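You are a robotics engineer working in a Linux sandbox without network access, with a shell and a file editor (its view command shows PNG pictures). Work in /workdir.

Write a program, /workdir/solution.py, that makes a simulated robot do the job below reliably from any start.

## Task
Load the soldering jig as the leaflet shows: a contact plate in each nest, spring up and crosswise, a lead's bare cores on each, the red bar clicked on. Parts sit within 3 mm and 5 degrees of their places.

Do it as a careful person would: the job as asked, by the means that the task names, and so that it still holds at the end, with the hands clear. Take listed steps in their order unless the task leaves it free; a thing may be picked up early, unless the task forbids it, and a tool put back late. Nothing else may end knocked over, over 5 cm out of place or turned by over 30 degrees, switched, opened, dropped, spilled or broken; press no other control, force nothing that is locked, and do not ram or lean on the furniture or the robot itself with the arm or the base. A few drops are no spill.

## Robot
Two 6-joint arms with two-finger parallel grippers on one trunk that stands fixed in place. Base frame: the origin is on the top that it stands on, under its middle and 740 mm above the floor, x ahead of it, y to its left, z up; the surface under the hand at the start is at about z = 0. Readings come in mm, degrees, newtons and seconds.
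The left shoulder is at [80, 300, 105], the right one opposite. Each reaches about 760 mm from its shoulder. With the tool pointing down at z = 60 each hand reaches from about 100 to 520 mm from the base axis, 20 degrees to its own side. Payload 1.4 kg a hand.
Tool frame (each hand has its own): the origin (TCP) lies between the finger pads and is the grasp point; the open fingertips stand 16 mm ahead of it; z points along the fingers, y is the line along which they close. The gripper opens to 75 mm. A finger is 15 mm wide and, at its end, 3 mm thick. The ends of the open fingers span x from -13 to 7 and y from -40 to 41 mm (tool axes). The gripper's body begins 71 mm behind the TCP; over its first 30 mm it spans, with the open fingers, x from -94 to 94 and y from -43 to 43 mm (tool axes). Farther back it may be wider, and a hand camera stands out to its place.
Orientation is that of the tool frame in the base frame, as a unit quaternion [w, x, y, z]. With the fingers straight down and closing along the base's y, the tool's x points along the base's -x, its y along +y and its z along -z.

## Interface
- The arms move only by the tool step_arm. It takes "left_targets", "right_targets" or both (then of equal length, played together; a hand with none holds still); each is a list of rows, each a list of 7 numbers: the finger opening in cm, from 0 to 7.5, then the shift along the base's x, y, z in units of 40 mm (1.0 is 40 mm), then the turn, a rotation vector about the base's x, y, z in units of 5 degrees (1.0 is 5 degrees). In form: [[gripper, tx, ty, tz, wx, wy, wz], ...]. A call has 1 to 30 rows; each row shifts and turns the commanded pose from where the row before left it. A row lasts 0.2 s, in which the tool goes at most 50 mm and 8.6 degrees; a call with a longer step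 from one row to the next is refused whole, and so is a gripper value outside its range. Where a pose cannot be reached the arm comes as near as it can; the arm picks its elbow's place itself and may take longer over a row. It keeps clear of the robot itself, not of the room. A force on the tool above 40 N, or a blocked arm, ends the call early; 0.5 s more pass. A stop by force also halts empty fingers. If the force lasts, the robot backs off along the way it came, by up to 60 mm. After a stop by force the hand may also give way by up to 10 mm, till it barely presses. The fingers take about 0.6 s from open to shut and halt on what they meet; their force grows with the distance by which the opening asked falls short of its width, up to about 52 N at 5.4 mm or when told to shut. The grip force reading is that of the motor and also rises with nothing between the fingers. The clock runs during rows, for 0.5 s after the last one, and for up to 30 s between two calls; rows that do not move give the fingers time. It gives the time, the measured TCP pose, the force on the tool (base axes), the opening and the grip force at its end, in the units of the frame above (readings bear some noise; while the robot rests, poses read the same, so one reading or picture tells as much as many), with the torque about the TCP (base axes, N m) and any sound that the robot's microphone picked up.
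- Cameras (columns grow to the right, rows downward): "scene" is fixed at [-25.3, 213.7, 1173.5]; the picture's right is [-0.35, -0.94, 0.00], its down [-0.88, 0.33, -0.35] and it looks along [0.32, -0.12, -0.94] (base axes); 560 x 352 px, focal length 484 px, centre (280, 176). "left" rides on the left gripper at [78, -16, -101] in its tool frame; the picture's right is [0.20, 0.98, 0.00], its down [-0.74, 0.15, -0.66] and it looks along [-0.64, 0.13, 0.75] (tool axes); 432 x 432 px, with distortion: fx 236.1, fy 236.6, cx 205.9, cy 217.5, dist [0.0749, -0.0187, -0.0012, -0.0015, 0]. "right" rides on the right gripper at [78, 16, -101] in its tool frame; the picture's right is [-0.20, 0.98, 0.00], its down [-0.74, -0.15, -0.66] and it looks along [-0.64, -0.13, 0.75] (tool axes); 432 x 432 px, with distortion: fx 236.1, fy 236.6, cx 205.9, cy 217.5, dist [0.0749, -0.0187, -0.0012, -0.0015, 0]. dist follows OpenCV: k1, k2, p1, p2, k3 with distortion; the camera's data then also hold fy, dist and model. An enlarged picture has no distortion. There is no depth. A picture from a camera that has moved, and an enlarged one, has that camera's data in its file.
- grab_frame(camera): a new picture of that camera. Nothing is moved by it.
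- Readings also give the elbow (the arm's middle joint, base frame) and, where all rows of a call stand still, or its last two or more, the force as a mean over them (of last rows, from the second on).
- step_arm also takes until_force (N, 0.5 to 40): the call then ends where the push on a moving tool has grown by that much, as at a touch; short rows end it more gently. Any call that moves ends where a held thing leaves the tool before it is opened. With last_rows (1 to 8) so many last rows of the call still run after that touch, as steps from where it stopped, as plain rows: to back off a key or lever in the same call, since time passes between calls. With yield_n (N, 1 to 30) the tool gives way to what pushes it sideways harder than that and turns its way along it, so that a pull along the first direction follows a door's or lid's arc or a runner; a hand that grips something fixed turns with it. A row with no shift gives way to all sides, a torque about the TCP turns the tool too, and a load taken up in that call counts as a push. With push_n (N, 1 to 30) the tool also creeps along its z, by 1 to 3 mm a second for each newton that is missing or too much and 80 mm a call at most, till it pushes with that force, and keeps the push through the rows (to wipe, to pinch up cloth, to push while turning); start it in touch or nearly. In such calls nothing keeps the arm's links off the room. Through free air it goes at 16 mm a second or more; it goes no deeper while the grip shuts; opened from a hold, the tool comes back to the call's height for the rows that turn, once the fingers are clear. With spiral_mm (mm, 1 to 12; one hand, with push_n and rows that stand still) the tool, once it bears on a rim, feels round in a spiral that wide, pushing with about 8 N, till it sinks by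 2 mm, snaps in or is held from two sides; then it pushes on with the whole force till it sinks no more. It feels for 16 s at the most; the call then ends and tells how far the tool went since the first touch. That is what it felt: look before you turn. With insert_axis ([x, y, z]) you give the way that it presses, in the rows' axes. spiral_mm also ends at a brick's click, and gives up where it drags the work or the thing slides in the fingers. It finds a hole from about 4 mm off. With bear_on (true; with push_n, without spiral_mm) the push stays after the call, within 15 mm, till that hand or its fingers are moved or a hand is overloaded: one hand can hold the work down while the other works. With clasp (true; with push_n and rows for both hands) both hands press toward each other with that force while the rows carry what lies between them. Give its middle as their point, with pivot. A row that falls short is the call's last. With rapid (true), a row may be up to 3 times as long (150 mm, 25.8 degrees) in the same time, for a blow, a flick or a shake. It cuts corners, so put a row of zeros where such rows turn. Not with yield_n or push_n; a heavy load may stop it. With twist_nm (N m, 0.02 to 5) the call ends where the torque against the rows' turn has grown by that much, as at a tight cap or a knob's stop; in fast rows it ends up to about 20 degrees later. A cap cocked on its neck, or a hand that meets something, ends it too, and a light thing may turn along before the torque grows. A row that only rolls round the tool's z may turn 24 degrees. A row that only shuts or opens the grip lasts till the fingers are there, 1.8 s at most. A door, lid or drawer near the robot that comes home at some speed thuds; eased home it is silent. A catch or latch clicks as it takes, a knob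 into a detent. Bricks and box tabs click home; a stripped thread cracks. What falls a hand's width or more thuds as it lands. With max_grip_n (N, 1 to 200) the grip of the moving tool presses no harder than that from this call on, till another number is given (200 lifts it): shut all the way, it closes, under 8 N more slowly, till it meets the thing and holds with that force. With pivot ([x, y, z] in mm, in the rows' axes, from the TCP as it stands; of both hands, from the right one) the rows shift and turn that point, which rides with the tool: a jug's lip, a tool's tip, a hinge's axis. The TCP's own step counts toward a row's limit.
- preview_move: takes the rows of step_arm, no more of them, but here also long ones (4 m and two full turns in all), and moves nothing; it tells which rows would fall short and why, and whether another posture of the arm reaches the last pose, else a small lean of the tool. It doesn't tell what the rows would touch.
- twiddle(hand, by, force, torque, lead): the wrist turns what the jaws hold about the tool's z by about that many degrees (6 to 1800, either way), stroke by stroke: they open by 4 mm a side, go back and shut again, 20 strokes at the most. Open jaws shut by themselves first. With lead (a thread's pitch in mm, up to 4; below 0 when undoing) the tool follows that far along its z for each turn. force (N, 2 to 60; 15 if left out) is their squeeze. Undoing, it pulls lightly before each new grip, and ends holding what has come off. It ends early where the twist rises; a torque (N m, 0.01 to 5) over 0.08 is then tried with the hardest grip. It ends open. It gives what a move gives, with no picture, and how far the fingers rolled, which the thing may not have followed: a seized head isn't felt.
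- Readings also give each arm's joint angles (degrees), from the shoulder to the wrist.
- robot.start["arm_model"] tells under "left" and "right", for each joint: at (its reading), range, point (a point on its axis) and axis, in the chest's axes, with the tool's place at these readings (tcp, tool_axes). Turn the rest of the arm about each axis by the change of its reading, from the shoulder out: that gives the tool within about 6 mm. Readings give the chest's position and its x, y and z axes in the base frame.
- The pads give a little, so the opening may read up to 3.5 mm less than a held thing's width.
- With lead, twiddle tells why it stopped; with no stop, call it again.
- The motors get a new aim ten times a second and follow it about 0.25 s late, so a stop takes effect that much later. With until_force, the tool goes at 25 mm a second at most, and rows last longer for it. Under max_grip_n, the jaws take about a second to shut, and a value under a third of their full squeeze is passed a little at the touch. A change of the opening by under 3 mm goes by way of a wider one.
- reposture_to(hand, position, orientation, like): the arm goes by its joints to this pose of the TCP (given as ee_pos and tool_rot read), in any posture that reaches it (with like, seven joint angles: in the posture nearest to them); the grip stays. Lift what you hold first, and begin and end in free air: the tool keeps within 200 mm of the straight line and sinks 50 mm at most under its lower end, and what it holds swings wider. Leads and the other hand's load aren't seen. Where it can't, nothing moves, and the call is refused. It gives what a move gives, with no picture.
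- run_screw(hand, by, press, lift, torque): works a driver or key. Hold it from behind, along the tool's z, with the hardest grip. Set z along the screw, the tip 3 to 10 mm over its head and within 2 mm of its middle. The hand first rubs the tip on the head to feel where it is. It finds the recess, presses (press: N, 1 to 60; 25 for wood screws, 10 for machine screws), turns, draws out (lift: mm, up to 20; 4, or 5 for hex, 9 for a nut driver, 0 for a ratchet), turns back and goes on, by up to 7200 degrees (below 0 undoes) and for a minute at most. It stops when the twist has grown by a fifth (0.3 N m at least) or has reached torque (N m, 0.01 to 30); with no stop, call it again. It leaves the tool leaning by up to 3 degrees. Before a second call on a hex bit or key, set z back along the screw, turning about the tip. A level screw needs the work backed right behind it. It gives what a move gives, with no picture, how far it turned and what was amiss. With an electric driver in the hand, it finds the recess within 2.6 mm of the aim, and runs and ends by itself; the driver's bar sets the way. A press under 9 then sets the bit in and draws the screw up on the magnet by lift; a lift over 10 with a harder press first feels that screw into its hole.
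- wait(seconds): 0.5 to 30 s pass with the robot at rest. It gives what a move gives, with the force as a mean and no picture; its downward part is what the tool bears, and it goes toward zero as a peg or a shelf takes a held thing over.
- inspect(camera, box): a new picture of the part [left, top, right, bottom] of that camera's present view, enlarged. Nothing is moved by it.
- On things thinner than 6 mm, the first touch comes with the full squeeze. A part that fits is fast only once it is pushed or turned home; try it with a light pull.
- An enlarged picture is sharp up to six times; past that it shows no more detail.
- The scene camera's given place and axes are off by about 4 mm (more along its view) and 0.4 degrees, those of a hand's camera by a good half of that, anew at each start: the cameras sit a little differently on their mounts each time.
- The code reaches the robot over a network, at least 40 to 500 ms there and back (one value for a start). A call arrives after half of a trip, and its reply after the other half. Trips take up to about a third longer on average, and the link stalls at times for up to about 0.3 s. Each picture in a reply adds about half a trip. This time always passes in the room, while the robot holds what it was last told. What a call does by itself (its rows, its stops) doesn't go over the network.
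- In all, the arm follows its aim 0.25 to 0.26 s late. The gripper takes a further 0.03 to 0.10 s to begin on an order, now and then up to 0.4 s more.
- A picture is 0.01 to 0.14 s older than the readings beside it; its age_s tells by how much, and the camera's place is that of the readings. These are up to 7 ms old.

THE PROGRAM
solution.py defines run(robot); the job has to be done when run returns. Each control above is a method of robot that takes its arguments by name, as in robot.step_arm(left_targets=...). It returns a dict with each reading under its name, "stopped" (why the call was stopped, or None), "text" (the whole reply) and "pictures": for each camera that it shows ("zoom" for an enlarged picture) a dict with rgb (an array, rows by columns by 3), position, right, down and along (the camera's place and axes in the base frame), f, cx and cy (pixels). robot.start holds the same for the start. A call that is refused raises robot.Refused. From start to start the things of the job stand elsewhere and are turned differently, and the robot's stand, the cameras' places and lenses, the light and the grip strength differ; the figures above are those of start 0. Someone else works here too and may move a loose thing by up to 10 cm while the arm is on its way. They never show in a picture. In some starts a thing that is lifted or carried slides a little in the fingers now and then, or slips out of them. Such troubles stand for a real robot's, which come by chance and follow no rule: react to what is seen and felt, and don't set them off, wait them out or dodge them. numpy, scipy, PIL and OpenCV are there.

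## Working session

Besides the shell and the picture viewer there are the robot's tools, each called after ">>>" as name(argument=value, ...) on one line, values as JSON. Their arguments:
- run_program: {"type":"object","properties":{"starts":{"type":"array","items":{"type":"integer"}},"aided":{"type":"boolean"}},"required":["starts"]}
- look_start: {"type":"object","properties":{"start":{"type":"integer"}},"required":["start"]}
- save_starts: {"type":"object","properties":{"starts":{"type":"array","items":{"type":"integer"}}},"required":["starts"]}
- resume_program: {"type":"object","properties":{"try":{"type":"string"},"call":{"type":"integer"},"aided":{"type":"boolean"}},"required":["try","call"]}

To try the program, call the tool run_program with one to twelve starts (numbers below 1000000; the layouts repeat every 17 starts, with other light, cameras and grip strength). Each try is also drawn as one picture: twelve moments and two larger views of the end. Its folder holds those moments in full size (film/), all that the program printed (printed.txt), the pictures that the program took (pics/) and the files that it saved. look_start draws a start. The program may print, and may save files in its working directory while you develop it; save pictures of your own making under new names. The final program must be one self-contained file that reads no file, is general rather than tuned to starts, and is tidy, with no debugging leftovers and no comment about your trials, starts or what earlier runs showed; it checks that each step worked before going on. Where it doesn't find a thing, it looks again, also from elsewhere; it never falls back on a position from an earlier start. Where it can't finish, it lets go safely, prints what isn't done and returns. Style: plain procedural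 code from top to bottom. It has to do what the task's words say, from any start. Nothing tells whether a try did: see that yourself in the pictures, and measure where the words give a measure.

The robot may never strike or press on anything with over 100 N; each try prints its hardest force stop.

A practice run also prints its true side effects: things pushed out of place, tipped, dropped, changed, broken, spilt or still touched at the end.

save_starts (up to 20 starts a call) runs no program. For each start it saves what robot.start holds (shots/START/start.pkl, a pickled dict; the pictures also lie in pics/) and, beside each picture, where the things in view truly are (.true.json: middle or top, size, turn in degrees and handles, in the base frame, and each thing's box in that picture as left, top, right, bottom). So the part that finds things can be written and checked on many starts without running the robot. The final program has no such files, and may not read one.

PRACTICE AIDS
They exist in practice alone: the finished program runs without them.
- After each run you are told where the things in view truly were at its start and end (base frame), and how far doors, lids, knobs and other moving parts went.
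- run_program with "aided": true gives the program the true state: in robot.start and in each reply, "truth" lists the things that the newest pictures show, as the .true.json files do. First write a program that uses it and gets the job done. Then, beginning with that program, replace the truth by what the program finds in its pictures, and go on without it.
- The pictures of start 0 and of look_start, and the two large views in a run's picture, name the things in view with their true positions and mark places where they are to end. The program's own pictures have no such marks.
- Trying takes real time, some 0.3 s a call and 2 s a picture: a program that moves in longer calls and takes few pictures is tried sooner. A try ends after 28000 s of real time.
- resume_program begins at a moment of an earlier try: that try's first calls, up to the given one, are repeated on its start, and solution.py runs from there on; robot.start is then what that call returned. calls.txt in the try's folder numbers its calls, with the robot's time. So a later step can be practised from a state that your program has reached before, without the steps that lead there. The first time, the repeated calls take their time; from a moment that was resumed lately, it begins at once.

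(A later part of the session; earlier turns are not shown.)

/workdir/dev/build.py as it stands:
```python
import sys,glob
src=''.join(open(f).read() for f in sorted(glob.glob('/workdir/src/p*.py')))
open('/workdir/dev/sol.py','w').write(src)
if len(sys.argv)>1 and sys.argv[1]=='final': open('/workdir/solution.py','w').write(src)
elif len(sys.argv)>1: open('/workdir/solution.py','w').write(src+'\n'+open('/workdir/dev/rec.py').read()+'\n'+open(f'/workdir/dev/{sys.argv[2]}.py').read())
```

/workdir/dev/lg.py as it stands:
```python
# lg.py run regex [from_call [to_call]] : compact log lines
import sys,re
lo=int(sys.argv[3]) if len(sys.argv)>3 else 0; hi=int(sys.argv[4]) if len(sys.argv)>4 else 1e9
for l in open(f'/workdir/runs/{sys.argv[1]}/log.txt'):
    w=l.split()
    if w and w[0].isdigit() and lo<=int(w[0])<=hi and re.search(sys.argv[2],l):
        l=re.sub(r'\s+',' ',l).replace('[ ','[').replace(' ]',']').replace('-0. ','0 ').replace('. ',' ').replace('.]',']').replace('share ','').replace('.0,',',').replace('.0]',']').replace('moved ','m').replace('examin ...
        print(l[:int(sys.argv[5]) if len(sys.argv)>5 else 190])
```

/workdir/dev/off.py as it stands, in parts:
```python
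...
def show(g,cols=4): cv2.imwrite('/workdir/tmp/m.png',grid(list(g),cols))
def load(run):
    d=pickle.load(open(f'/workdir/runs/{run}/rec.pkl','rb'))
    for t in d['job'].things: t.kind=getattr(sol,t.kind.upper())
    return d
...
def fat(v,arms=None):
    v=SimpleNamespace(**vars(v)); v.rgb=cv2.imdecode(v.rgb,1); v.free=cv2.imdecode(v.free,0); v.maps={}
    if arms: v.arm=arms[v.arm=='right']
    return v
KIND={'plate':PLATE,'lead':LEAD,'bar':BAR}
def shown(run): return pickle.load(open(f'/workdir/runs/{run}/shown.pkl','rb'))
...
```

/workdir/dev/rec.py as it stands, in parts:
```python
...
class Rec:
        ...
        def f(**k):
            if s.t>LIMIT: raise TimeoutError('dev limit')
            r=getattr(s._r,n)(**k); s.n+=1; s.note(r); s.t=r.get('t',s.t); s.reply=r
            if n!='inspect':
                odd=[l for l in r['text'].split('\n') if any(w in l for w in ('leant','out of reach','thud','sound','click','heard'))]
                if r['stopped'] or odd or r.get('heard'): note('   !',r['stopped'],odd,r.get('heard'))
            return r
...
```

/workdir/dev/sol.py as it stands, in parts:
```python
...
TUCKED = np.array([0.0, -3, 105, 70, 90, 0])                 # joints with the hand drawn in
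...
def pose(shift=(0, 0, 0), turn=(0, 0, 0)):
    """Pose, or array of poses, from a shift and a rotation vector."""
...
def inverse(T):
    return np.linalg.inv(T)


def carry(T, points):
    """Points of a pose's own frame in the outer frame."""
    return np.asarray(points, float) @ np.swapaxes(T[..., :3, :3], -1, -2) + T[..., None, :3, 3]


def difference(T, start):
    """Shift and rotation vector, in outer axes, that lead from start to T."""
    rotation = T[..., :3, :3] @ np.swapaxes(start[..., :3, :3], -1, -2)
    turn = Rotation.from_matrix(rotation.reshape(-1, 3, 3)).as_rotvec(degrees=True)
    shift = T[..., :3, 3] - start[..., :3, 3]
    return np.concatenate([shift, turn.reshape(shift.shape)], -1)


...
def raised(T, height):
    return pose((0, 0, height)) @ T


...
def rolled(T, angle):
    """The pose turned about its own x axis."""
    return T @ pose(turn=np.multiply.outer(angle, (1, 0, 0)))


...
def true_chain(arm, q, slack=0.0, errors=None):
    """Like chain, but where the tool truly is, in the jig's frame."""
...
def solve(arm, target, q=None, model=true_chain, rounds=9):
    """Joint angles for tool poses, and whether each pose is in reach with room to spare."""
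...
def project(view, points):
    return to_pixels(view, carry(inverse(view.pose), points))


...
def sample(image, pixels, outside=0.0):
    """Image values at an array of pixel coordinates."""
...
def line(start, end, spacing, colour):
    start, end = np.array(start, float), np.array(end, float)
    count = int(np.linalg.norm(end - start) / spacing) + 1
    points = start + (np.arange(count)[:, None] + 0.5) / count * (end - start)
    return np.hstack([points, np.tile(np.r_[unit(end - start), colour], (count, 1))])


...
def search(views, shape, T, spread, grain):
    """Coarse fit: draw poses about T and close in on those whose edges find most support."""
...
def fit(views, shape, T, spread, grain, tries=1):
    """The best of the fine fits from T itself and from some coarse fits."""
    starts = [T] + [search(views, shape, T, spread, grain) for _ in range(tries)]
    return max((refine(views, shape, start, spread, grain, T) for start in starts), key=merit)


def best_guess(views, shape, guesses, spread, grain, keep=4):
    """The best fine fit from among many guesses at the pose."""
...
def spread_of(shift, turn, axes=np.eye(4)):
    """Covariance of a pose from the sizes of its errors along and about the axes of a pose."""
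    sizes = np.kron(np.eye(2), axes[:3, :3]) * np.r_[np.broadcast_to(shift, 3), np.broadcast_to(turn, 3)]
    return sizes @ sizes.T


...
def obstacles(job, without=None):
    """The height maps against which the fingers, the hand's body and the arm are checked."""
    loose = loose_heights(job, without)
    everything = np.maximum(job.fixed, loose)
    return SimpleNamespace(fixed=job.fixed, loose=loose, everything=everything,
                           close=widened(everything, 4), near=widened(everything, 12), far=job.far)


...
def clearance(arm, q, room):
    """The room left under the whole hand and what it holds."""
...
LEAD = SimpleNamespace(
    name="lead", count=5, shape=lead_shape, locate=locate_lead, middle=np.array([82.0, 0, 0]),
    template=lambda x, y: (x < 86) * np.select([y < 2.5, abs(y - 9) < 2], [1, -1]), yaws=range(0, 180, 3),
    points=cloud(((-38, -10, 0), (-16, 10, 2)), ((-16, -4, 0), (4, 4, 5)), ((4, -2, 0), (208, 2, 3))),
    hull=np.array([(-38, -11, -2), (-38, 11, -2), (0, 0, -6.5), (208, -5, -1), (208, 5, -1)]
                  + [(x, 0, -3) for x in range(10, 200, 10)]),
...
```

View /workdir/runs/024_start52/film.png

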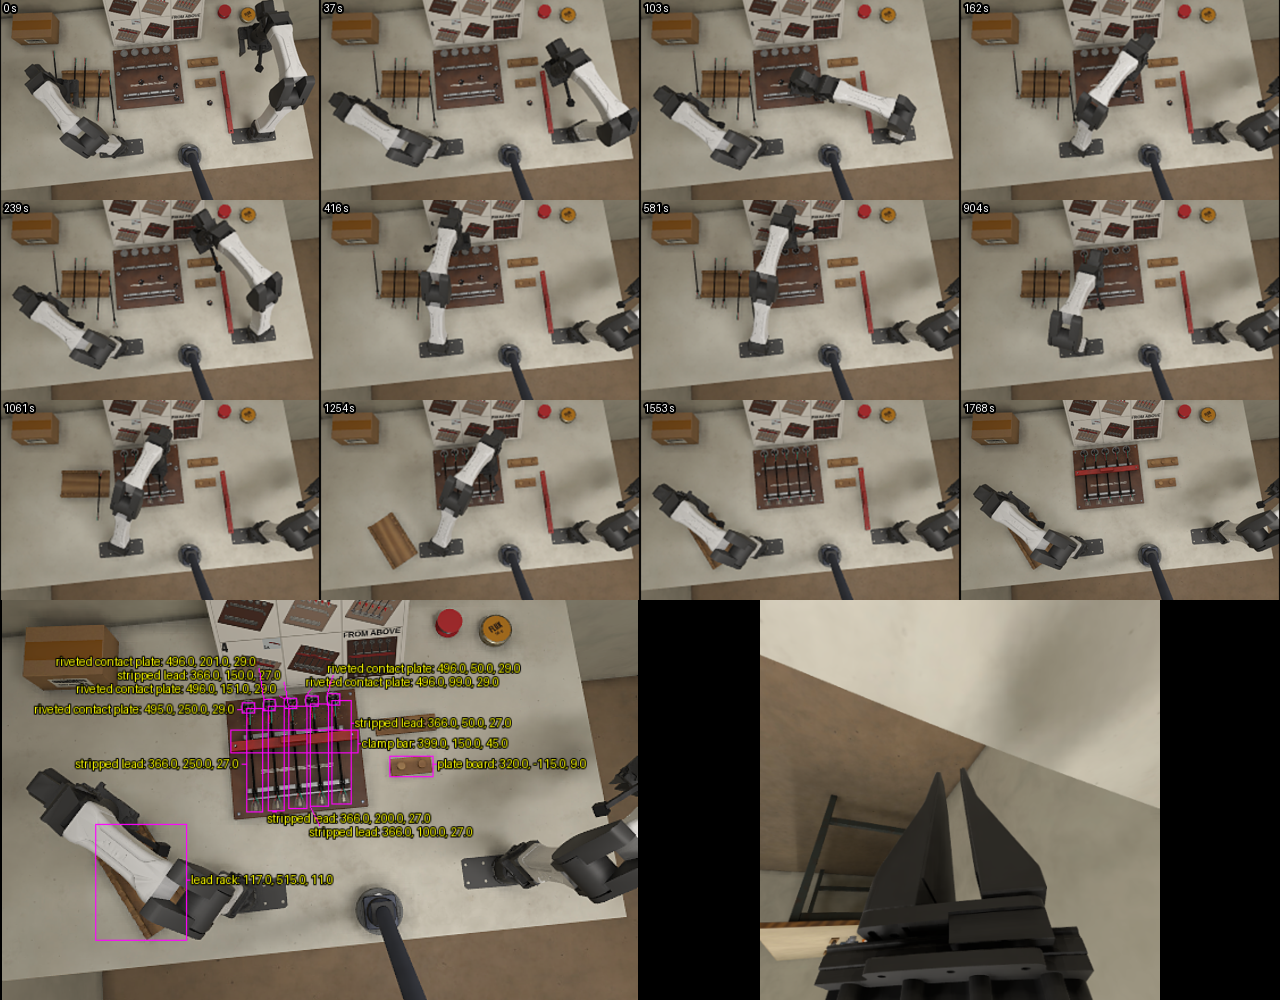

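```bash
cd /workdir && python3 dev/lg.py 024_start52 '.' 382 402 200 | cut -c1-180; cat dev/see.py; ls runs/024_start52/pics | grep png | awk -F_ '$1>=380 && $1<=402' | tr '\n' ' '; python3 - <<'E'
import cv2,numpy as np,glob
F=[f for f in sorted(glob.glob('/workdir/runs/024_start52/pics/*.png')) if 380<=int(f.split('/')[-1][:3])<=402]
I=[cv2.putText(cv2.resize(cv2.imread(f),(324,324)),f.split('/')[-1][:3],(4,16),0,.6,(0,255,255),1) for f in F][:8]
while len(I)%4:I.append(0*I[0])
cv2.imwrite('/workdir/tmp/m.png',np.vstack([np.hstack(I[i:i+4]) for i in range(0,len(I),4)]))
E
```

```text
382 1123 ex lead #70 at [17 221.5 21.9] yaw 174 tilt 0 m[-0.5 -1.9 1.9 0 0.1 -0.2] 1.01/334 TRUE [312, 380, 21] y84.0 t1 
382 1123 checkpoint 
382 1123 plan lead left None 13.32 [-217.6 429.5 6.5] tilt 1 [111.5 0 10.7 0 0 180] 16 
384 1141 sight lead #71 at [18.5 220.8 21.7] yaw 174 tilt 0 m[1.5 -0.7 -0.2 0 0.1 -0.1] 0.63/67 TRUE [312, 380, 21] y84.0 t1 
385 1148 at grasp [0.4 -0.6 -0] [0.6 0.1 -0.3] 
386 1150 shut 5.30 
387 1153 lifted 5.30 [0 -0.9 -1.9] 
388 1153 sight lead #72 at [16.7 221.2 48.8] yaw 174 tilt 1 m[1.1 0.2 1.9 -0.1 -0.6 0.1] 0.66/40 TRUE [309, 380, 47] y84.0 t1 
390 1161 sight lead #73 at [-213.1 427.4 41.9] yaw -60 tilt 1 m[0.1 0.1 0.5 0.1 0.1 -0.1] 0.70/39 TRUE [207, 503, 38] y-150.0 t0 
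395 1176 sight lead #74 at [-216.1 428.6 7.1] yaw -60 tilt 2 m[-4 1 0.6 0 0 0.1] 0.37/73 TRUE [208, 504, 22] y-150.0 t2 
395 1176 left [1.5 -0.9 0.6 0.5 -2 -0.4] 
395 1176 checkpoint 
395 1176 plan lead left 0 2.46 [-92.8 -100 27.5] tilt 0 [58.6 0.4 11.3 -2 10 -0.2] 16 
397 1188 sight lead #75 at [-209.3 424.8 19.1] yaw -60 tilt 3 m[6.8 -3.8 12 1.5 0.9 -0.1] 0.56/86 TRUE [208, 504, 22] y-150.0 t2 
398 1195 at grasp [0.5 -1.2 0.4] [-0.7 -1.2 -0.2] 
399 1197 shut 5.20 
400 1200 lifted 5.20 [-1.4 -0.4 -3.4] 
401 1200 sight lead #76 at [-210.3 422.1 46] yaw -59 tilt 2 m[-0.1 1.2 3.2 0.6 0.3 0.4] 0.59/72 TRUE [209, 501, 47] y-149.0 t1 
# see.py scale cols run:idx,idx ... : draw recorded fits
import sys; sys.path.insert(0,'/workdir/dev')
from off import *
out=[]
for arg in sys.argv[3:]:
    run,idx=arg.split(':'); S=shown(run)
    for i in idx.split(','):
        n,what,k,T0,T,share,V=S[int(i)][:7]
        for v in V: out.append(draw(fat(v),[(KIND[k].shape,T)],float(sys.argv[1]),mask=True,text=f'{run[-7:]} #{i} {share:.2f}'))
show(out,int(sys.argv[2]))
381_zoom.png 382_zoom.png 384_zoom.png 386_zoom.png 390_zoom.png 391_zoom.png 394_zoom.png 396_zoom.png 398_zoom.png 399_zoom.png 401_zoom.png 
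```

View /workdir/tmp/m.png

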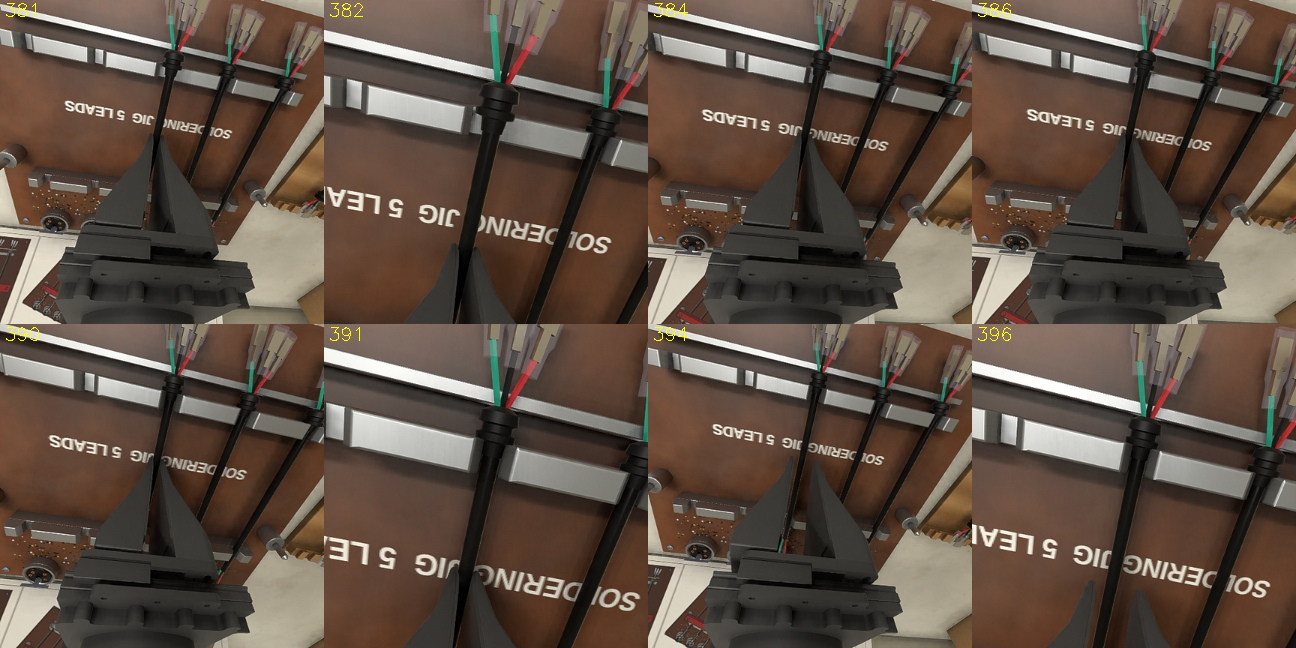

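```bash
cd /workdir && python3 dev/see.py 0.9 4 024_start52:70,71,72,73,74,75,76
```

```text
(no output)
```

View /workdir/tmp/m.png

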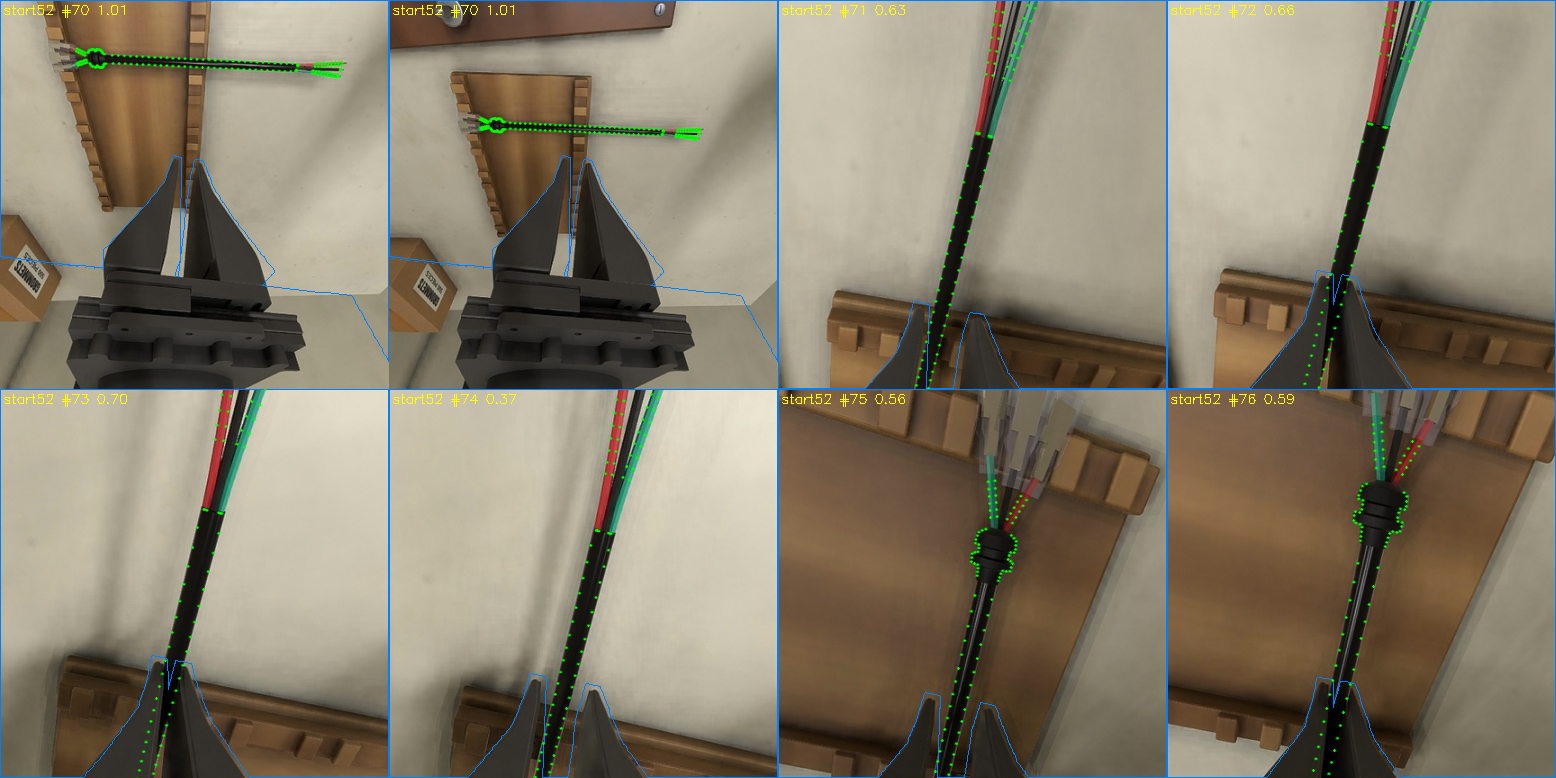

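```bash
cd /workdir && cat > tmp/z.py <<'E'
import sys; sys.path.insert(0,'/workdir/dev')
from off import *
S=shown('024_start52'); G=[]
for i,j in ((70,0),(70,1),(71,0),(73,0),(74,0),(75,0)):
    n,what,k,T0,T,share,V=S[i][:7]; v=fat(V[j])
    # ortho view in lead frame at the axis height
    x,y=np.meshgrid(np.arange(-50,140,.25),np.arange(30,-30,-.25)); P=carry(T,np.stack([x,y,0*x-1],-1))
    im=sample(v.rgb,project(v,P))[:,:,::-1].astype(np.uint8).copy()
    for t in range(-40,140,20): cv2.putText(im,str(t),(int((t+50)*4)-6,12),0,.4,(0,255,255),1); cv2.line(im,(int((t+50)*4),14),(int((t+50)*4),22),(0,255,255))
    G.append(im)
show(G,2)
E
python3 tmp/z.py
```

```text
(no output)
```

View /workdir/tmp/m.png

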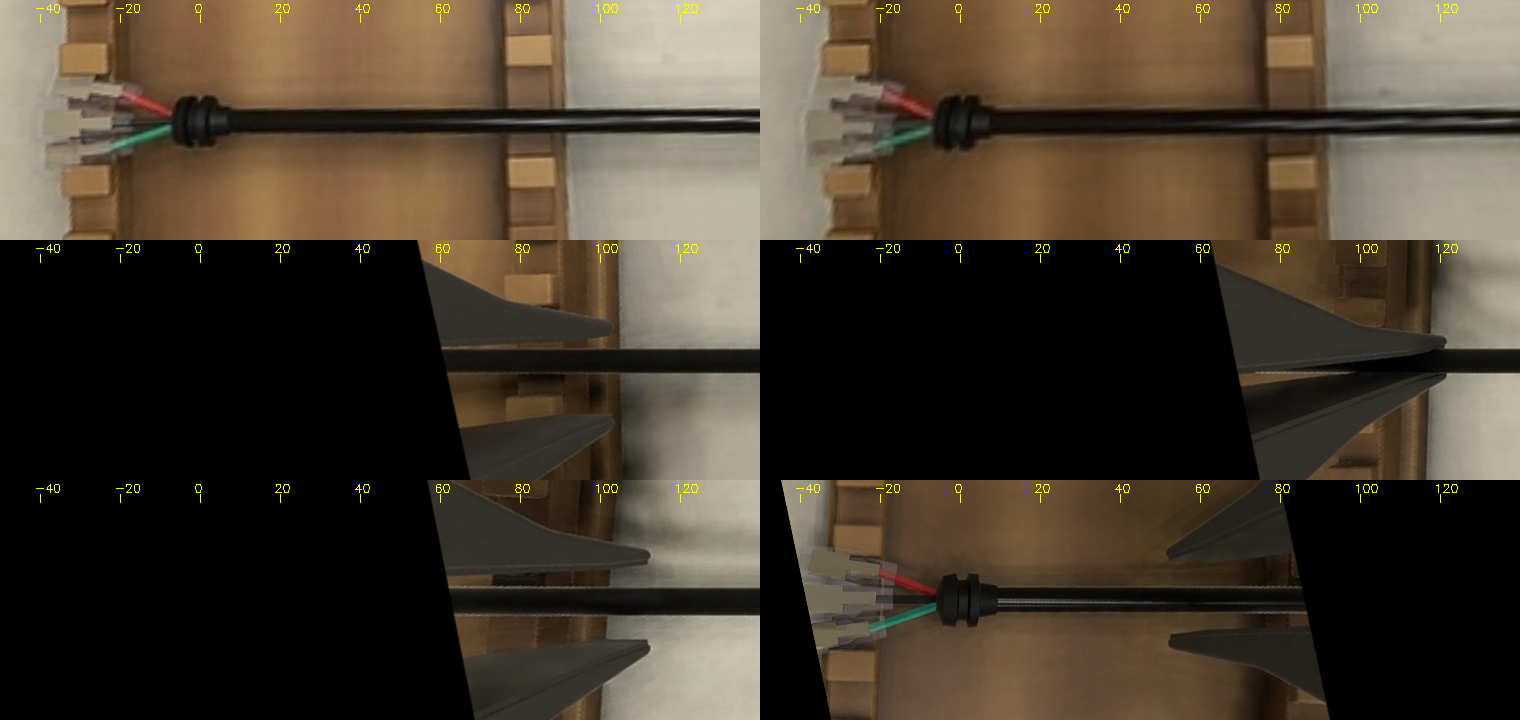

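```bash
cd /workdir; sed -n 60,100p dev/off.py; cat tmp/p.py; cat > tmp/r2.py <<'E'
import sys,gzip; sys.path.insert(0,'/workdir/dev')
from off import *
job=pickle.load(gzip.open('/workdir/runs/024_start3/cp273.pkl'))
for t in job.things: t.kind=KIND[t.kind]; t.seen_by={a.side:a for a in job.arms}.get(t.seen_by)
arm=job.arms[0]; th=[t for t in job.things if t.kind is LEAD and t.seen_by][0]
way=min(LEAD.grasps,key=lambda w:np.abs(difference(w.hand,pose(turn=(0,180,0)))[:3]-(115.6,0,11.8)).sum())
arm.q=solve(arm,raised(th.pose@way.hand,28))[0]; arm.held=th; arm.grip=inverse(way.hand); arm.opening=0
goal=solve(arm,pose((10.9,-367.8,40.5),(0,0,-169))@way.hand)[0]; print(arm.q,goal)
room=obstacles(job,th)
arches = [(0, 0), (0, 4), (0, 8), (0.25, 6), (0, 14), (0.5, 10), (0.3, 20), (1, 8), (1, 22)]
routes = np.array([[arm.q] + [q + (TUCKED - q) * (0, fold, fold, fold, fold, 0) - (0, lift, 0, 0, 0, 0) for q in (arm.q, goal)] + [goal] for fold, lift in arches])
dense = np.concatenate([np.linspace(routes[:, k], routes[:, k + 1], count, axis=1) for k, count in enumerate((8, 30, 8))], 1)
gaps, T = clearance(arm, dense, room), true_chain(arm, dense)[0]
for g,t in zip(gaps,T): print(g.min().round(),g.argmin(),carry(t[g.argmin()]@arm.grip,[(-38,0,0),(208,0,0)]).round().tolist())
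E
python3 tmp/r2.py
```

```text
        def res(x):
            out=[(x[:n]-P0)/S]; Ts=[nudged(T,x[n+6*j:n+6*j+6]) for j,(_,T) in enumerate(groups)]; f=mk(x[:n])
            out+=[difference(T,t0)/sig for T,t0 in zip(Ts,T0)]
            for gi,v,eye,px,nn,ok,sc in obs:
                E=f(eye)
                out.append(((project(v,carry(Ts[gi],E[:,:3]))-px)*nn).sum(1)[ok]/sc/(R/3) if len(E)==len(ok) else np.zeros(ok.sum()))
            return np.concatenate(out)
        x=np.r_[p,np.zeros(6*len(groups))]; r0=res(x); J=np.array([(res(x+1e-4*e)-r0)/1e-4 for e in np.eye(len(x))]).T; dx=0*x
        for _ in range(8):
            w=1/(1+(r0+J@dx)**2)**2; w[:len(x)]=1; dx=-np.linalg.solve(J.T@(J*w[:,None]),J.T@(w*r0))
        x=x+dx; p=x[:n]; e=np.median(abs(r0+J@dx))*R/3
        for j,g in enumerate(groups): g[1]=nudged(g[1],x[n+6*j:n+6*j+6])
    print(p,'median mm',round(e,3)); return p
def centre_of(kind,T):
    return carry(T,[{'plate':(0,0,7),'lead':(83.3,0,0),'bar':(0,0,14)}[kind.name]])[0]
def compare(d,kind,T,truth=None):
    c=centre_of(kind,T); L=[t for t in (truth or d['truth']) if {'plate':'contact','lead':'stripped','bar':'bar'}[kind.name] in t['name']]
    t=min(L,key=lambda t:np.linalg.norm(true_pose(d,t)[:3,3]-c)); P=true_pose(d,t)
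    return f"{kind.name} at {np.round(P[:3,3]).astype(int)} err {np.round(c-P[:3,3],1)} yaw {wrapped(yaw_of(T)-yaw_of(P)):.0f} tilt {tilt_of(T):.0f}/{t['tilt']}"
def fat(v,arms=None):
    v=SimpleNamespace(**vars(v)); v.rgb=cv2.imdecode(v.rgb,1); v.free=cv2.imdecode(v.free,0); v.maps={}
    if arms: v.arm=arms[v.arm=='right']
    return v
KIND={'plate':PLATE,'lead':LEAD,'bar':BAR}
def shown(run): return pickle.load(open(f'/workdir/runs/{run}/shown.pkl','rb'))
def cp(run,n=None):
    import gzip
    f=f'/workdir/runs/{run}/cp{n}.pkl' if n else sorted(glob.glob(f'/workdir/runs/{run}/cp*.pkl'),key=lambda f:int(f.split('cp')[-1][:-4]))[0]
    job=pickle.load(gzip.open(f))
    for t in job.things: t.kind=KIND[t.kind]; t.seen_by={a.side:a for a in job.arms}.get(t.seen_by)
    return job
# planner over all layouts, from truth
import sys; sys.path.insert(0,'/workdir/dev')
from off import *
for s in map(int,sys.argv[1:]):
    T={}
    for f in glob.glob(f'shots/{s}/**/*.true.json',recursive=True):
        d=json.load(open(f)); d=d if isinstance(d,list) else d.get('things',d)
        for t in d: T[(t['name'],tuple(t['centre']))]=t
    T=list(T.values()); tin=[t for t in T if 'tin' in t['name']]
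    o=np.array([tin[0]['centre'][0]-253,tin[0]['centre'][1]+510,0]) if tin else {0:(377,0,0),10:(327,0,0),16:(327,-50,0)}[s]
    class R: start=pickle.load(open(f'shots/{s}/start.pkl','rb'))
    job=new_job(R)
    for a in job.arms: a.base=pose(-np.array(o))
    job.fixed=fixed_heights(job.arms); job.far=widened(job.fixed,46); job.boards=np.zeros_like(job.fixed); job.unseen=job.fixed>9999
    for t in T:
        P=pose(np.array(t['centre'])-o,(0,0,t['yaw']))
        k=PLATE if 'contact' in t['name'] else LEAD if 'stripped' in t['name'] else BAR if 'clamp bar' in t['name'] else None
        if k: job.things.append(SimpleNamespace(kind=k,place=None,failures=0,pose=P@{'plate':pose((0,0,-7)),'lead':pose(turn=(0,0,90))@pose((-83.3,0,0)),'bar':pose((0,0,-14))}[k.name]))
        elif 'rack' in t['name'] or 'board' in t['name']:
            h=np.array(t['size'])/2; L=carry(inverse(P),map_points(0)); job.boards[(abs(L[...,:2])<h[:2]).all(-1)]=18
    out=[]; t0=time.time()
    for k in (PLATE,LEAD,BAR):
        L=[t for t in job.things if t.kind is k]; free=list(range(len(k.places)))
        for th in L:
            st=''
            for n in range(5):
                idx=free
                m=plan_move(job,th,k.places[idx],True)
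                if m is None: st+='FAIL'; break
                th.pose=m.target; st+=m.arm.side[0].upper()+'%.0f'%m.effort
                if m.goal is not None: st+='>%d'%idx[m.goal]; free.remove(idx[m.goal]); break
            out.append(st)
        out.append('|')
        if k is not BAR: out.append(str([round(float(min(viewing_postures(job,a,th,k.check)[1] for a in job.arms))) if th.pose[2,3]>21.9 else -1 for th in L]))
    print(s,o[:2],*out,'%.0fs'%(time.time()-t0),flush=True)
[-60.45  39.59  67.07  60.11  74.39 -59.07] [ 66.43  51.74  44.4   76.96 108.5   73.95]
-263.0 22 [[290.0, 60.0, 14.0], [51.0, 30.0, 62.0]]
-223.0 22 [[295.0, 60.0, 54.0], [52.0, 30.0, 86.0]]
-182.0 23 [[295.0, 26.0, 95.0], [52.0, -5.0, 111.0]]
-108.0 22 [[247.0, 60.0, 103.0], [4.0, 31.0, 129.0]]
-121.0 25 [[283.0, -40.0, 156.0], [40.0, -74.0, 148.0]]
-1765.0 39 [[-9.0, -301.0, 142.0], [-251.0, -339.0, 166.0]]
-1716.0 37 [[2.0, -308.0, 227.0], [-241.0, -348.0, 229.0]]
-1837.0 40 [[-52.0, -251.0, 121.0], [-291.0, -285.0, 169.0]]
-1787.0 40 [[-57.0, -243.0, 184.0], [-299.0, -270.0, 220.0]]
```

```bash
cd /workdir && cat > tmp/c6.py <<'E'
import sys; sys.path.insert(0,'/workdir/dev')
from off import *
import re
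R={}
for run in sys.argv[1:]:
    tr={int(m[1]):m[2] for l in open(f'runs/{run}/log.txt') for m in [re.search(r'confirm lead #(\d+).*TRUE \[\s*[\d.,]+\s+[-\d.,]+\s+(\d+)',l)] if m}
    for i,(n,what,k,T0,T,share,V) in enumerate(shown(run)):
        if k=='lead' and what=='confirm':
            V=[fat(v) for v in V]; target=pose((-92.8,T0[1,3],29.2))
            spread = spread_of((2.5, 0.3, 1.5), (8, 0.5, 0.3))
            start = fit(V, lead_shape, target, spread, 0.25, 3).pose
            start = best_guess(V, lead_shape, rolled(start, np.arange(0, 360, 12)), spread, 0.25).pose
            r = fit(V, lead_shape, start, spread, 0.25, 2); d=difference(r.pose,target)
            R.setdefault(tr.get(i),[]).append((r.share,*d[:5],int(run[-2:].strip('t')),i))
for k,v in R.items():
    v=np.array(v); print('TRUE z',k,len(v)); print(np.percentile(v[:,:6],[0,5,50,95,100],axis=0).round(2))
    if k!='27': print(v.round(1)[:14])
    else: print(v[(abs(v[:,4])>12)|(v[:,3]>1.1)|(v[:,0]<.33)].round(2))
E
time python3 tmp/c6.py 024_start3 024_start8 024_start52 024_start60 024_start62 023_start34
```

```text
TRUE z 29 12
[[  0.27  -6.34  -0.32   1.63  -2.87   0.09]
 [  0.28  -6.1   -0.27   1.7   -2.41   0.09]
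 [  0.48  -2.28  -0.11   2.03   0.84   0.61]
 [  0.57  -0.11   0.21   2.32 113.92   0.87]
 [  0.59  -0.05   0.22   2.42 119.1    1.04]]
[[  0.3  -0.2   0.1   1.9 109.7   0.1   3.   49. ]
 [  0.5  -5.9  -0.1   2.4   8.4   0.6   3.   63. ]
 [  0.5  -1.9  -0.3   1.6  -2.9   0.4   3.   70. ]
 [  0.3  -0.1   0.2   2.1 119.1   0.1   3.   83. ]
 [  0.4  -5.    0.2   2.1  14.5   0.5   3.   84. ]
 [  0.5  -5.7  -0.2   2.2  -2.    1.    3.   86. ]
 [  0.5  -2.1  -0.2   1.9   0.9   0.7   3.   87. ]
 [  0.4  -5.    0.2   2.   -0.2   0.7   3.  115. ]
 [  0.4  -6.3   0.2   2.1  36.5   0.7   3.  116. ]
 [  0.5  -2.3  -0.2   1.8  -0.4   0.5   3.  119. ]
 [  0.6  -2.3  -0.2   2.    0.8   0.7   3.  135. ]
 [  0.5  -1.9  -0.2   2.2   0.3   0.6   3.  136. ]]
TRUE z 27 60
[[ 0.28 -2.23 -0.22 -1.92 -3.39 -0.33]
 [ 0.33 -1.58 -0.18 -1.31 -1.31  0.02]
 [ 0.48  0.16 -0.07 -0.2   1.14  0.24]
 [ 0.56  0.8   0.13  0.72  8.44  0.54]
 [ 0.6   1.12  0.16  0.88 18.83  0.68]]
[[ 0.4  -1.11  0.11 -1.1  13.45 -0.05  3.   85.  ]
 [ 0.31 -1.48  0.16  0.75  8.17  0.19  8.   50.  ]
 [ 0.32 -2.23  0.1   0.27 14.5   0.15  8.   51.  ]
 [ 0.28 -0.1   0.16  0.8   3.85  0.19  8.   85.  ]
 [ 0.49  0.18  0.03 -1.92 18.83 -0.33 34.   90.  ]]
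TRUE z 30 2
[[  0.41  -1.45  -0.36   2.52 -45.26   0.1 ]
 [  0.41  -1.44  -0.35   2.53 -44.88   0.12]
 [  0.44  -1.34  -0.31   2.63 -41.49   0.26]
 [  0.46  -1.24  -0.26   2.72 -38.1    0.41]
 [  0.46  -1.23  -0.26   2.73 -37.72   0.43]]
[[  0.4  -1.2  -0.4   2.7 -45.3   0.1   8.   69. ]
 [  0.5  -1.4  -0.3   2.5 -37.7   0.4   8.   70. ]]
real	0m45.666s
user	0m47.799s
sys	0m0.612s
```

```bash
cd /workdir && for s in 8 60 62; do echo == $s; python3 dev/lg.py 024_start$s 'plan|!|spotted|EXP|LOADED|CLICK|confirm lead|examine.* 0\.[0-3][0-9]/' 0 6000 135 | cut -c1-135 | sed 's/ tilt 0 \[.*//; s/; the commanded.*//; s/ at \[[^]]*\] yaw -\?0//' | awk '{ if ($3=="cf" && $0 ~ /27\] y-90.0 t0/ ) next; print}' | tail -42; done
```

```text
== 8
122 196 spotted b[10 -396 12]0.75 l[-56 484 4]0.87 l[-76 256 20]0.79 l[-74 304 20]0.73 l[-72 350 20]0.72 l[-6 40 20]0.64 l[-94 30 28]0.
124 199 plan plate right None 7.78 [-236 -179.3 0]
137 265 plan plate left 4 1.72 [118.3 100 22]
163 339 plan plate left 3 4.94 [118.3 50 22]
189 410 plan plate left 2 1.77 [118.3 0 22]
213 474 plan plate left 1 2.21 [118.3 -50 22]
238 539 ex plate #33 at [-116 438.6 10.4] yaw 43 tilt 88 m[-2 12.6 -8.1 -87.2 -24.8 42.5] 0.19/120 
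240 548 ex plate #34 at [-119.9 430.2 18.2] yaw -69 tilt 59 m[-5.9 4.2 -0.3 45.2 -42.3 -57.4] 0.18/118 
303 686 spotted b[10 -396 12]0.76 l[-56 482 4]0.84 l[-78 252 28]0.75 l[-74 350 20]0.74 l[-76 298 28]0.74 l[-6 48 20]0.68 l[-92 14 28]0.
306 707 plan plate left 0 4.04 [118.3 -100 22]
336 791 ex lead #43 at [-95.9 84.4 24.7] yaw -90 tilt 0 m[-3.9 152.4 -3.3 0 0.2 179.9] 0.16/334 TRUE [372, 285, 17] y180.0 t1 
340 800 ex lead #44 at [-95.8 81.6 24.5] yaw -90 tilt 1 m[-3.8 149.6 -3.5 0 1.8 -179.7] 0.16/336 TRUE [372, 285, 17] y180.0 t1 
340 800 EXP roll 50 
340 800 plan lead left 4 11.22 [-92.8 100 27.5] tilt 50 [54.4 0 11.5 0 -10 0] 16 
369 877 plan lead left 1 7.17 [-92.8 -50 27.5]
397 960 EXP roll -50 
397 960 plan lead left 2 12.18 [-92.8 50 27.5] tilt 50 [52.4 0 11.8 0 -20 0] 16 
459 1128 cf lead #69 tilt 45 m[-0.3 -2.8 1.1 -44.8 0.1 0.1] 0.60/68 TRUE [364, 300, 30] y-90.0 t48 
462 1133 cf lead #70 tilt 42 m[-1.2 -2.6 1.3 -42.3 0.2 0.2] 0.56/71 TRUE [364, 300, 30] y-90.0 t48 
462 1133 plan lead left 3 6.62 [-92.8 100 27.5]
499 1228 plan lead left 2 2.88 [-92.8 50 27.5]
535 1338 plan lead left 1 3.95 [-92.8 0 27.5]
565 1420 plan lead left 0 5.03 [-92.8 -100 27.5]
593 1499 LOADED 
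628 1583 plan bar left 0 11.90 [21.8 0 31.7]
633 1602 ex bar #111 at [7.7 -398.9 2.1] yaw 10 tilt 0 m[-3.1 -3 -0.3 -0.6 0.1 -0] 0.34/384 TRUE [387, -145, 14] y10.0 t0 
637 1612 ex bar #112 at [9.2 -397.4 3.2] yaw 9 tilt 2 m[-1.5 -1.5 0.9 -1.5 1 -0.9] 0.33/382 TRUE [387, -145, 14] y10.0 t0 
698 1755 spotted b[8 -396 12]0.74 l[-92 2 28]0.50 
702 1773 plan bar left 0 12.31 [21.8 0 31.7]
707 1790 ex bar #114 at [7.4 -399.2 2.1] yaw 10 tilt 5 m[-2.8 -0.9 6.1 4.6 -0.3 0.3] 0.34/389 TRUE [387, -145, 14] y10.0 t0 
711 1797 ex bar #115 at [6.5 -399.6 2] yaw 10 tilt 3 m[-3.7 -1.4 6 3.1 -0.5 0.2] 0.35/384 TRUE [387, -145, 14] y10.0 t0 
== 60
103 184 spotted b[-200 -416 12]0.61 l[-86 518 4]0.91 l[-22 386 20]0.87 l[-32 244 20]0.86 l[-22 338 20]0.86 l[-98 142 20]0.84 l[-88 498 
106 201 plan plate left 4 1.27 [118.3 100 22]
140 298 plan plate left 0 3.19 [118.3 -100 22]
168 386 plan plate right None 11.82 [-218.2 -124.8 0]
181 446 plan plate right None 12.85 [-195.5 -170.1 0]
193 501 plan plate left 1 1.72 [118.3 0 22]
220 578 plan plate left 0 6.90 [118.3 -50 22]
243 643 plan plate left 0 0.99 [118.3 50 22]
272 721 ex lead #47 at [-95.5 98.9 25.9] yaw -90 tilt 0 m[-1.5 198.9 -2.1 0 -0.2 179.8] 0.21/291 TRUE [278, 391, 16] y120.0 t1 
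276 730 ex lead #48 at [-97.8 -102.5 29.2] yaw 90 tilt 120 m[-3.8 -2.5 1.2 0 120 -0.4] 0.19/276 TRUE [278, 391, 16] y120.0 t1 
280 744 plan lead left 1 23.91 [-92.8 -50 27.5]
309 839 plan lead left 2 4.24 [-92.8 50 27.5]
337 914 plan lead left 2 1.47 [-92.8 100 27.5]
369 1002 plan lead left 1 2.41 [-92.8 0 27.5]
396 1073 plan lead left None 17.95 [86.9 381.7 6.5] tilt 1 [99.5 0 10.7 0 0.1 180] 12 
408 1120 plan lead left 0 2.85 [-92.8 -100 27.5]
438 1198 LOADED 
472 1273 ex bar #100 at [-200.6 -422.4 4.6] yaw 92 tilt 1 m[-0.6 -6.4 4.6 -0.9 0.9 -1] 0.35/420 TRUE [179, -227, 14] y-88.0 t0 
476 1282 ex bar #101 at [-200.7 -421.1 11.7] yaw 92 tilt 4 m[-0.7 -5.1 11.7 -2.9 3 -1.1] 0.29/420 TRUE [179, -227, 14] y-88.0 t0 
521 1400 spotted b[-202 -474 12]0.52 p[-80 80 4]0.71 p[-80 20 12]0.67 p[-74 -26 4]0.63 p[-100 -24 28]0.49 
523 1420 ! None ['left hand out of reach, approached as far as the arm can: row 29 (row 29: the arm would meet the other arm; short by 
525 1423 ! None ['left hand out of reach, approached as far as the arm can: row 1 (row 1: the arm would meet the other arm; short by 41
526 1423 ex bar #102 at [-197.2 -477.5 5.1] yaw 92 tilt 2 m[4.8 -3.5 5.1 -1.3 -1.8 2] 0.27/356 TRUE [179, -227, 14] y-88.0 t0 
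527 1427 ! None ['left hand out of reach, approached as far as the arm can: row 1 (row 1: the arm would meet the other arm; short by 21
529 1430 ! None ['left hand out of reach, approached as far as the arm can: row 1 (row 1: the arm would meet the other arm; short by 43
530 1430 plan bar right None 12.32 [-134.5 -294.7 0]
532 1442 ! None ['left hand out of reach, approached as far as the arm can: row 1 (row 1: the arm would meet the other arm; short by 30
533 1444 ! None ['left hand out of reach, approached as far as the arm can: row 1 (row 1: the arm would meet the other arm; short by 33
573 1534 spotted b[-202 -478 12]0.50 p[-88 72 12]0.73 p[-86 20 12]0.68 p[-80 -26 4]0.63 
578 1563 plan bar left 1 11.96 [21.8 0 31.7]
589 1599 ! None ['left hand out of reach, approached as far as the arm can: row 1 (row 1: the arm would meet the other arm; short by 22
590 1599 plan bar right None 12.48 [-125.8 -314.7 0]
635 1720 spotted b[-202 -468 12]0.51 p[-86 70 12]0.69 p[-82 20 12]0.68 p[-76 -26 4]0.64 
637 1749 ! None ['left hand out of reach, approached as far as the arm can: row 29 (row 29: the arm would meet the other arm; short by 
639 1752 ! None ['left hand out of reach, approached as far as the arm can: row 1 (row 1: the arm would meet the other arm; short by 40
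640 1752 ex bar #107 at [-195.6 -478.5 4.6] yaw 92 tilt 1 m[6.4 -10.5 4.6 -1 -0.3 2] 0.39/378 TRUE [180, -227, 14] y-88.0 t0 
640 1752 plan bar left 1 12.07 [21.8 0 31.7]
652 1789 plan bar left 1 12.25 [21.8 0 31.7]
683 1891 ! None ['heard: snap'] snap 
688 1902 CLICKED ['snap'] 
== 62
116 188 spotted b[-60 -454 12]0.57 l[30 298 20]0.91 l[-10 492 4]0.88 l[-46 210 20]0.81 l[30 346 20]0.81 l[-56 -12 20]0.64 l[-94 -6 28]0
118 214 plan plate right None 8.26 [-181.7 37.3 0]
122 252 ex plate #2 at [116.2 -243.1 -2.5] yaw 60 tilt 180 m[4.3 -13.9 -2.1 -178.9 -19.4 -0.1] 0.00/86 
124 263 ex plate #3 at [139.1 -195.4 15.5] yaw -93 tilt 21 m[27.2 33.8 15.9 -18.4 -10.7 -44.4] 0.06/49 
180 387 spotted b[-62 -454 12]0.58 l[-6 494 4]0.94 l[30 298 20]0.90 l[-48 210 20]0.80 l[38 346 20]0.79 l[-56 -4 20]0.70 l[-94 -32 28]0.
182 401 plan plate right None 10.15 [-181.2 -29.7 0]
194 449 plan plate left 4 1.33 [118.3 100 22]
223 530 plan plate right 0 5.77 [118.3 -100 22]
250 603 plan plate right None 9.37 [-2 -69.2 12]
262 660 plan plate left 2 1.74 [118.3 50 22]
291 745 plan plate right 0 8.00 [118.3 -50 22]
320 820 plan plate right None 11.76 [-5.3 -36.5 12]
333 867 plan plate left 0 2.27 [118.3 0 22]
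365 958 ex lead #56 at [-96.3 -85.8 28.9] yaw 91 tilt 120 m[-2.3 28.2 0.9 -0.2 120 0.9] 0.17/303 TRUE [272, 50, 17] y-4.0 t1 
369 967 ex lead #57 at [-97.1 84.2 28.4] yaw -89 tilt 30 m[-3.1 198.2 0.4 46.5 0.6 -173.4] 0.18/335 TRUE [272, 50, 17] y-4.0 t1 
369 967 plan lead right 0 4.79 [-92.8 -100 27.5]
384 1018 plan lead right 0 4.72 [-92.8 -100 27.5]
394 1051 plan lead right 0 5.83 [-92.8 -100 27.5]
460 1204 spotted b[-70 -456 12]0.59 l[30 298 20]0.92 l[-4 494 4]0.89 l[-52 208 20]0.81 l[30 346 20]0.79 l[-56 -6 20]0.71 l[-94 -32 28]0
468 1224 ex lead #66 at [-92.2 19.1 24] yaw -91 tilt 179 m[1.8 133.1 -4 179.5 -0.9 -0] 0.20/190 TRUE [272, 50, 17] y-4.0 t1 
472 1236 ex lead #67 at [-96 85.7 24.5] yaw -90 tilt 30 m[-2 199.7 -3.5 -46.6 0.2 -173.8] 0.17/248 TRUE [272, 50, 17] y-4.0 t1 
472 1236 plan lead right 0 4.75 [-92.8 -100 27.5]
482 1267 plan lead right 0 6.57 [-92.8 -100 27.5]
492 1314 plan lead right 0 7.36 [-92.8 -100 27.5]
502 1344 plan lead right 0 5.79 [-92.8 -100 27.5]
512 1377 ex lead #75 at [-58.6 -73.2 10.5] yaw 85 tilt 30 m[1.6 6.7 -3.8 1.5 -30 3.6] 0.31/289 TRUE [272, 50, 17] y-4.0 t1 
516 1388 plan lead left None 15.45 [-145.4 615 6.5] tilt 1 [111.5 0 10.7 0 0 180] 16 
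536 1464 plan lead left 4 7.39 [-92.8 100 27.5]
567 1549 plan lead left 3 2.64 [-92.8 50 27.5]
595 1634 plan lead left 2 2.64 [-92.8 0 27.5]
627 1728 plan lead left 1 2.80 [-92.8 -50 27.5]
656 1812 plan lead left 0 6.03 [-92.8 -100 27.5]
684 1881 LOADED 
```

```bash
cd /workdir && python3 dev/lg.py 024_start62 'plan|sight|grasp|shut|lifted|examine|!' 369 520 170 | cut -c1-165 | sed 's/TRUE.*//' | head -40; python3 dev/see.py 0.9 4 024_start8:111 024_start60:100,107 024_start62:59,62
```

```text
369 967 ex lead #57 at [-97.1 84.2 28.4] yaw -89 tilt 30 m[-3.1 198.2 0.4 46.5 0.6 -173.4] 0.18/335 
369 967 plan lead right 0 4.79 [-92.8 -100 27.5] tilt 0 [56.5 0 10.7 0.1 0 -0] 16 
374 990 ex lead #58 at [-61.4 -79.9 20.9] yaw 85 tilt 3 m[1.3 4.1 -2.7 -0.9 0.1 -0.9] 0.62/324 
376 997 sight lead #59 at [-60.4 -82 12.7] yaw 86 tilt 4 m[1 -2.1 -8.2 -0.9 0.1 0.8] 0.57/89 
377 1003 at grasp [-0.5 -0.8 9.7] [0.3 2.2 5.6] 
378 1007 at grasp [-0.7 -0.5 9.3] [-1.3 -1.3 5.1] 
379 1010 at grasp [-0.5 -0.4 9.1] [0 1.5 8.2] 
384 1018 ex lead #60 at [-61.8 -81.4 19.2] yaw 85 tilt 1 m[-1.4 0.6 6.5 2.7 -0.2 -0.1] 0.58/235 
384 1018 plan lead right 0 4.72 [-92.8 -100 27.5] tilt 0 [56.5 0 10.7 0 0 -0] 16 
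386 1028 sight lead #61 at [-61.2 -81.4 12.7] yaw 86 tilt 2 m[0.6 0.1 -6.5 -0.8 0 0.3] 0.49/84 
387 1035 at grasp [-1.7 1.1 7.7] [0.5 0.6 3.1] 
388 1039 at grasp [-1.7 1.4 7.4] [-0.7 -1 4.2] 
389 1042 at grasp [-1.5 0.8 7.2] [1.3 0.8 7.6] 
394 1051 ex lead #62 at [-61.9 -82.2 20.7] yaw 86 tilt 2 m[-0.7 -0.8 8 0 0 -0] 0.73/324 
394 1051 plan lead right 0 5.83 [-92.8 -100 27.5] tilt 0 [54.4 0 11.5 0 -10 -0] 16 
396 1063 sight lead #63 at [-60.1 -80.2 13.6] yaw 85 tilt 5 m[1.8 1.9 -7.2 -3.4 0.2 -0.4] 0.55/93 
397 1069 at grasp [-0.2 1.7 9.6] [0.8 -1.5 4.2] 
398 1072 at grasp [0.2 1.3 9.4] [-0.3 -0.5 7] 
399 1076 at grasp [-0.5 2 9.2] [-0.3 0.1 8.8] 
404 1085 ex lead #64 at [-53.4 -88.6 3.6] yaw 88 tilt 3 m[6.7 -8.4 -10 8.8 -0.6 2.6] 0.60/302 
464 1216 ex lead #65 at [-61.1 -82.3 20.1] yaw 86 tilt 2 m[-0.9 5.6 0.1 -1.9 0.1 -1.3] 0.61/326 
468 1224 ex lead #66 at [-92.2 19.1 24] yaw -91 tilt 179 m[1.8 133.1 -4 179.5 -0.9 -0] 0.20/190 
472 1236 ex lead #67 at [-96 85.7 24.5] yaw -90 tilt 30 m[-2 199.7 -3.5 -46.6 0.2 -173.8] 0.17/248 
472 1236 plan lead right 0 4.75 [-92.8 -100 27.5] tilt 0 [56.5 0 10.7 0 0 0] 16 
474 1246 sight lead #68 at [-60.4 -81.1 12.8] yaw 86 tilt 3 m[0.8 1.2 -7.3 -1.1 0 -0.1] 0.51/93 
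475 1252 at grasp [-1.7 -0.8 8.5] [0.3 2.3 4] 
476 1255 at grasp [-1.9 -0.3 8.2] [0.2 0.9 6.6] 
477 1259 at grasp [-1.8 -0.3 8] [-0.3 0.2 7] 
482 1267 ex lead #69 at [-60.1 -88.3 12.3] yaw 86 tilt 0 m[0.3 -7.1 -0.5 2.6 -0.1 0] 0.41/316 
482 1267 plan lead right 0 6.57 [-92.8 -100 27.5] tilt 0 [56.5 0 10.7 0 0 0] 16 
484 1277 sight lead #70 at [-60.6 -80.4 12.4] yaw 86 tilt 0 m[-0.5 7.9 0.1 -0.1 0 0.1] 0.49/83 
485 1283 at grasp [-4.8 1.9 6.3] [0.6 -0.9 1.7] 
486 1287 at grasp [-4.4 1.7 6] [-1.2 -2.3 3.4] 
487 1291 at grasp [-4.3 1.5 5.9] [-0.2 -1.7 4.4] 
492 1314 ex lead #71 at [-62.1 -84.3 21.7] yaw 86 tilt 1 m[-1.5 -3.9 9.3 -0.8 0 0.3] 0.60/325 
492 1314 plan lead right 0 7.36 [-92.8 -100 27.5] tilt 0 [46.5 0 10.7 0 0 -0] 16 
494 1323 sight lead #72 at [-60.5 -80.2 12.6] yaw 86 tilt 2 m[1.6 4.1 -9.1 -1.1 0.1 -0.3] 0.49/87 
495 1329 at grasp [-2 0.2 7.9] [-0.3 -0.1 3.9] 
496 1332 at grasp [-1.9 -0.1 7.7] [-1.7 -2.6 3.6] 
497 1336 at grasp [-1.8 -0.1 7.6] [-1.1 -2.3 5.9] 
```

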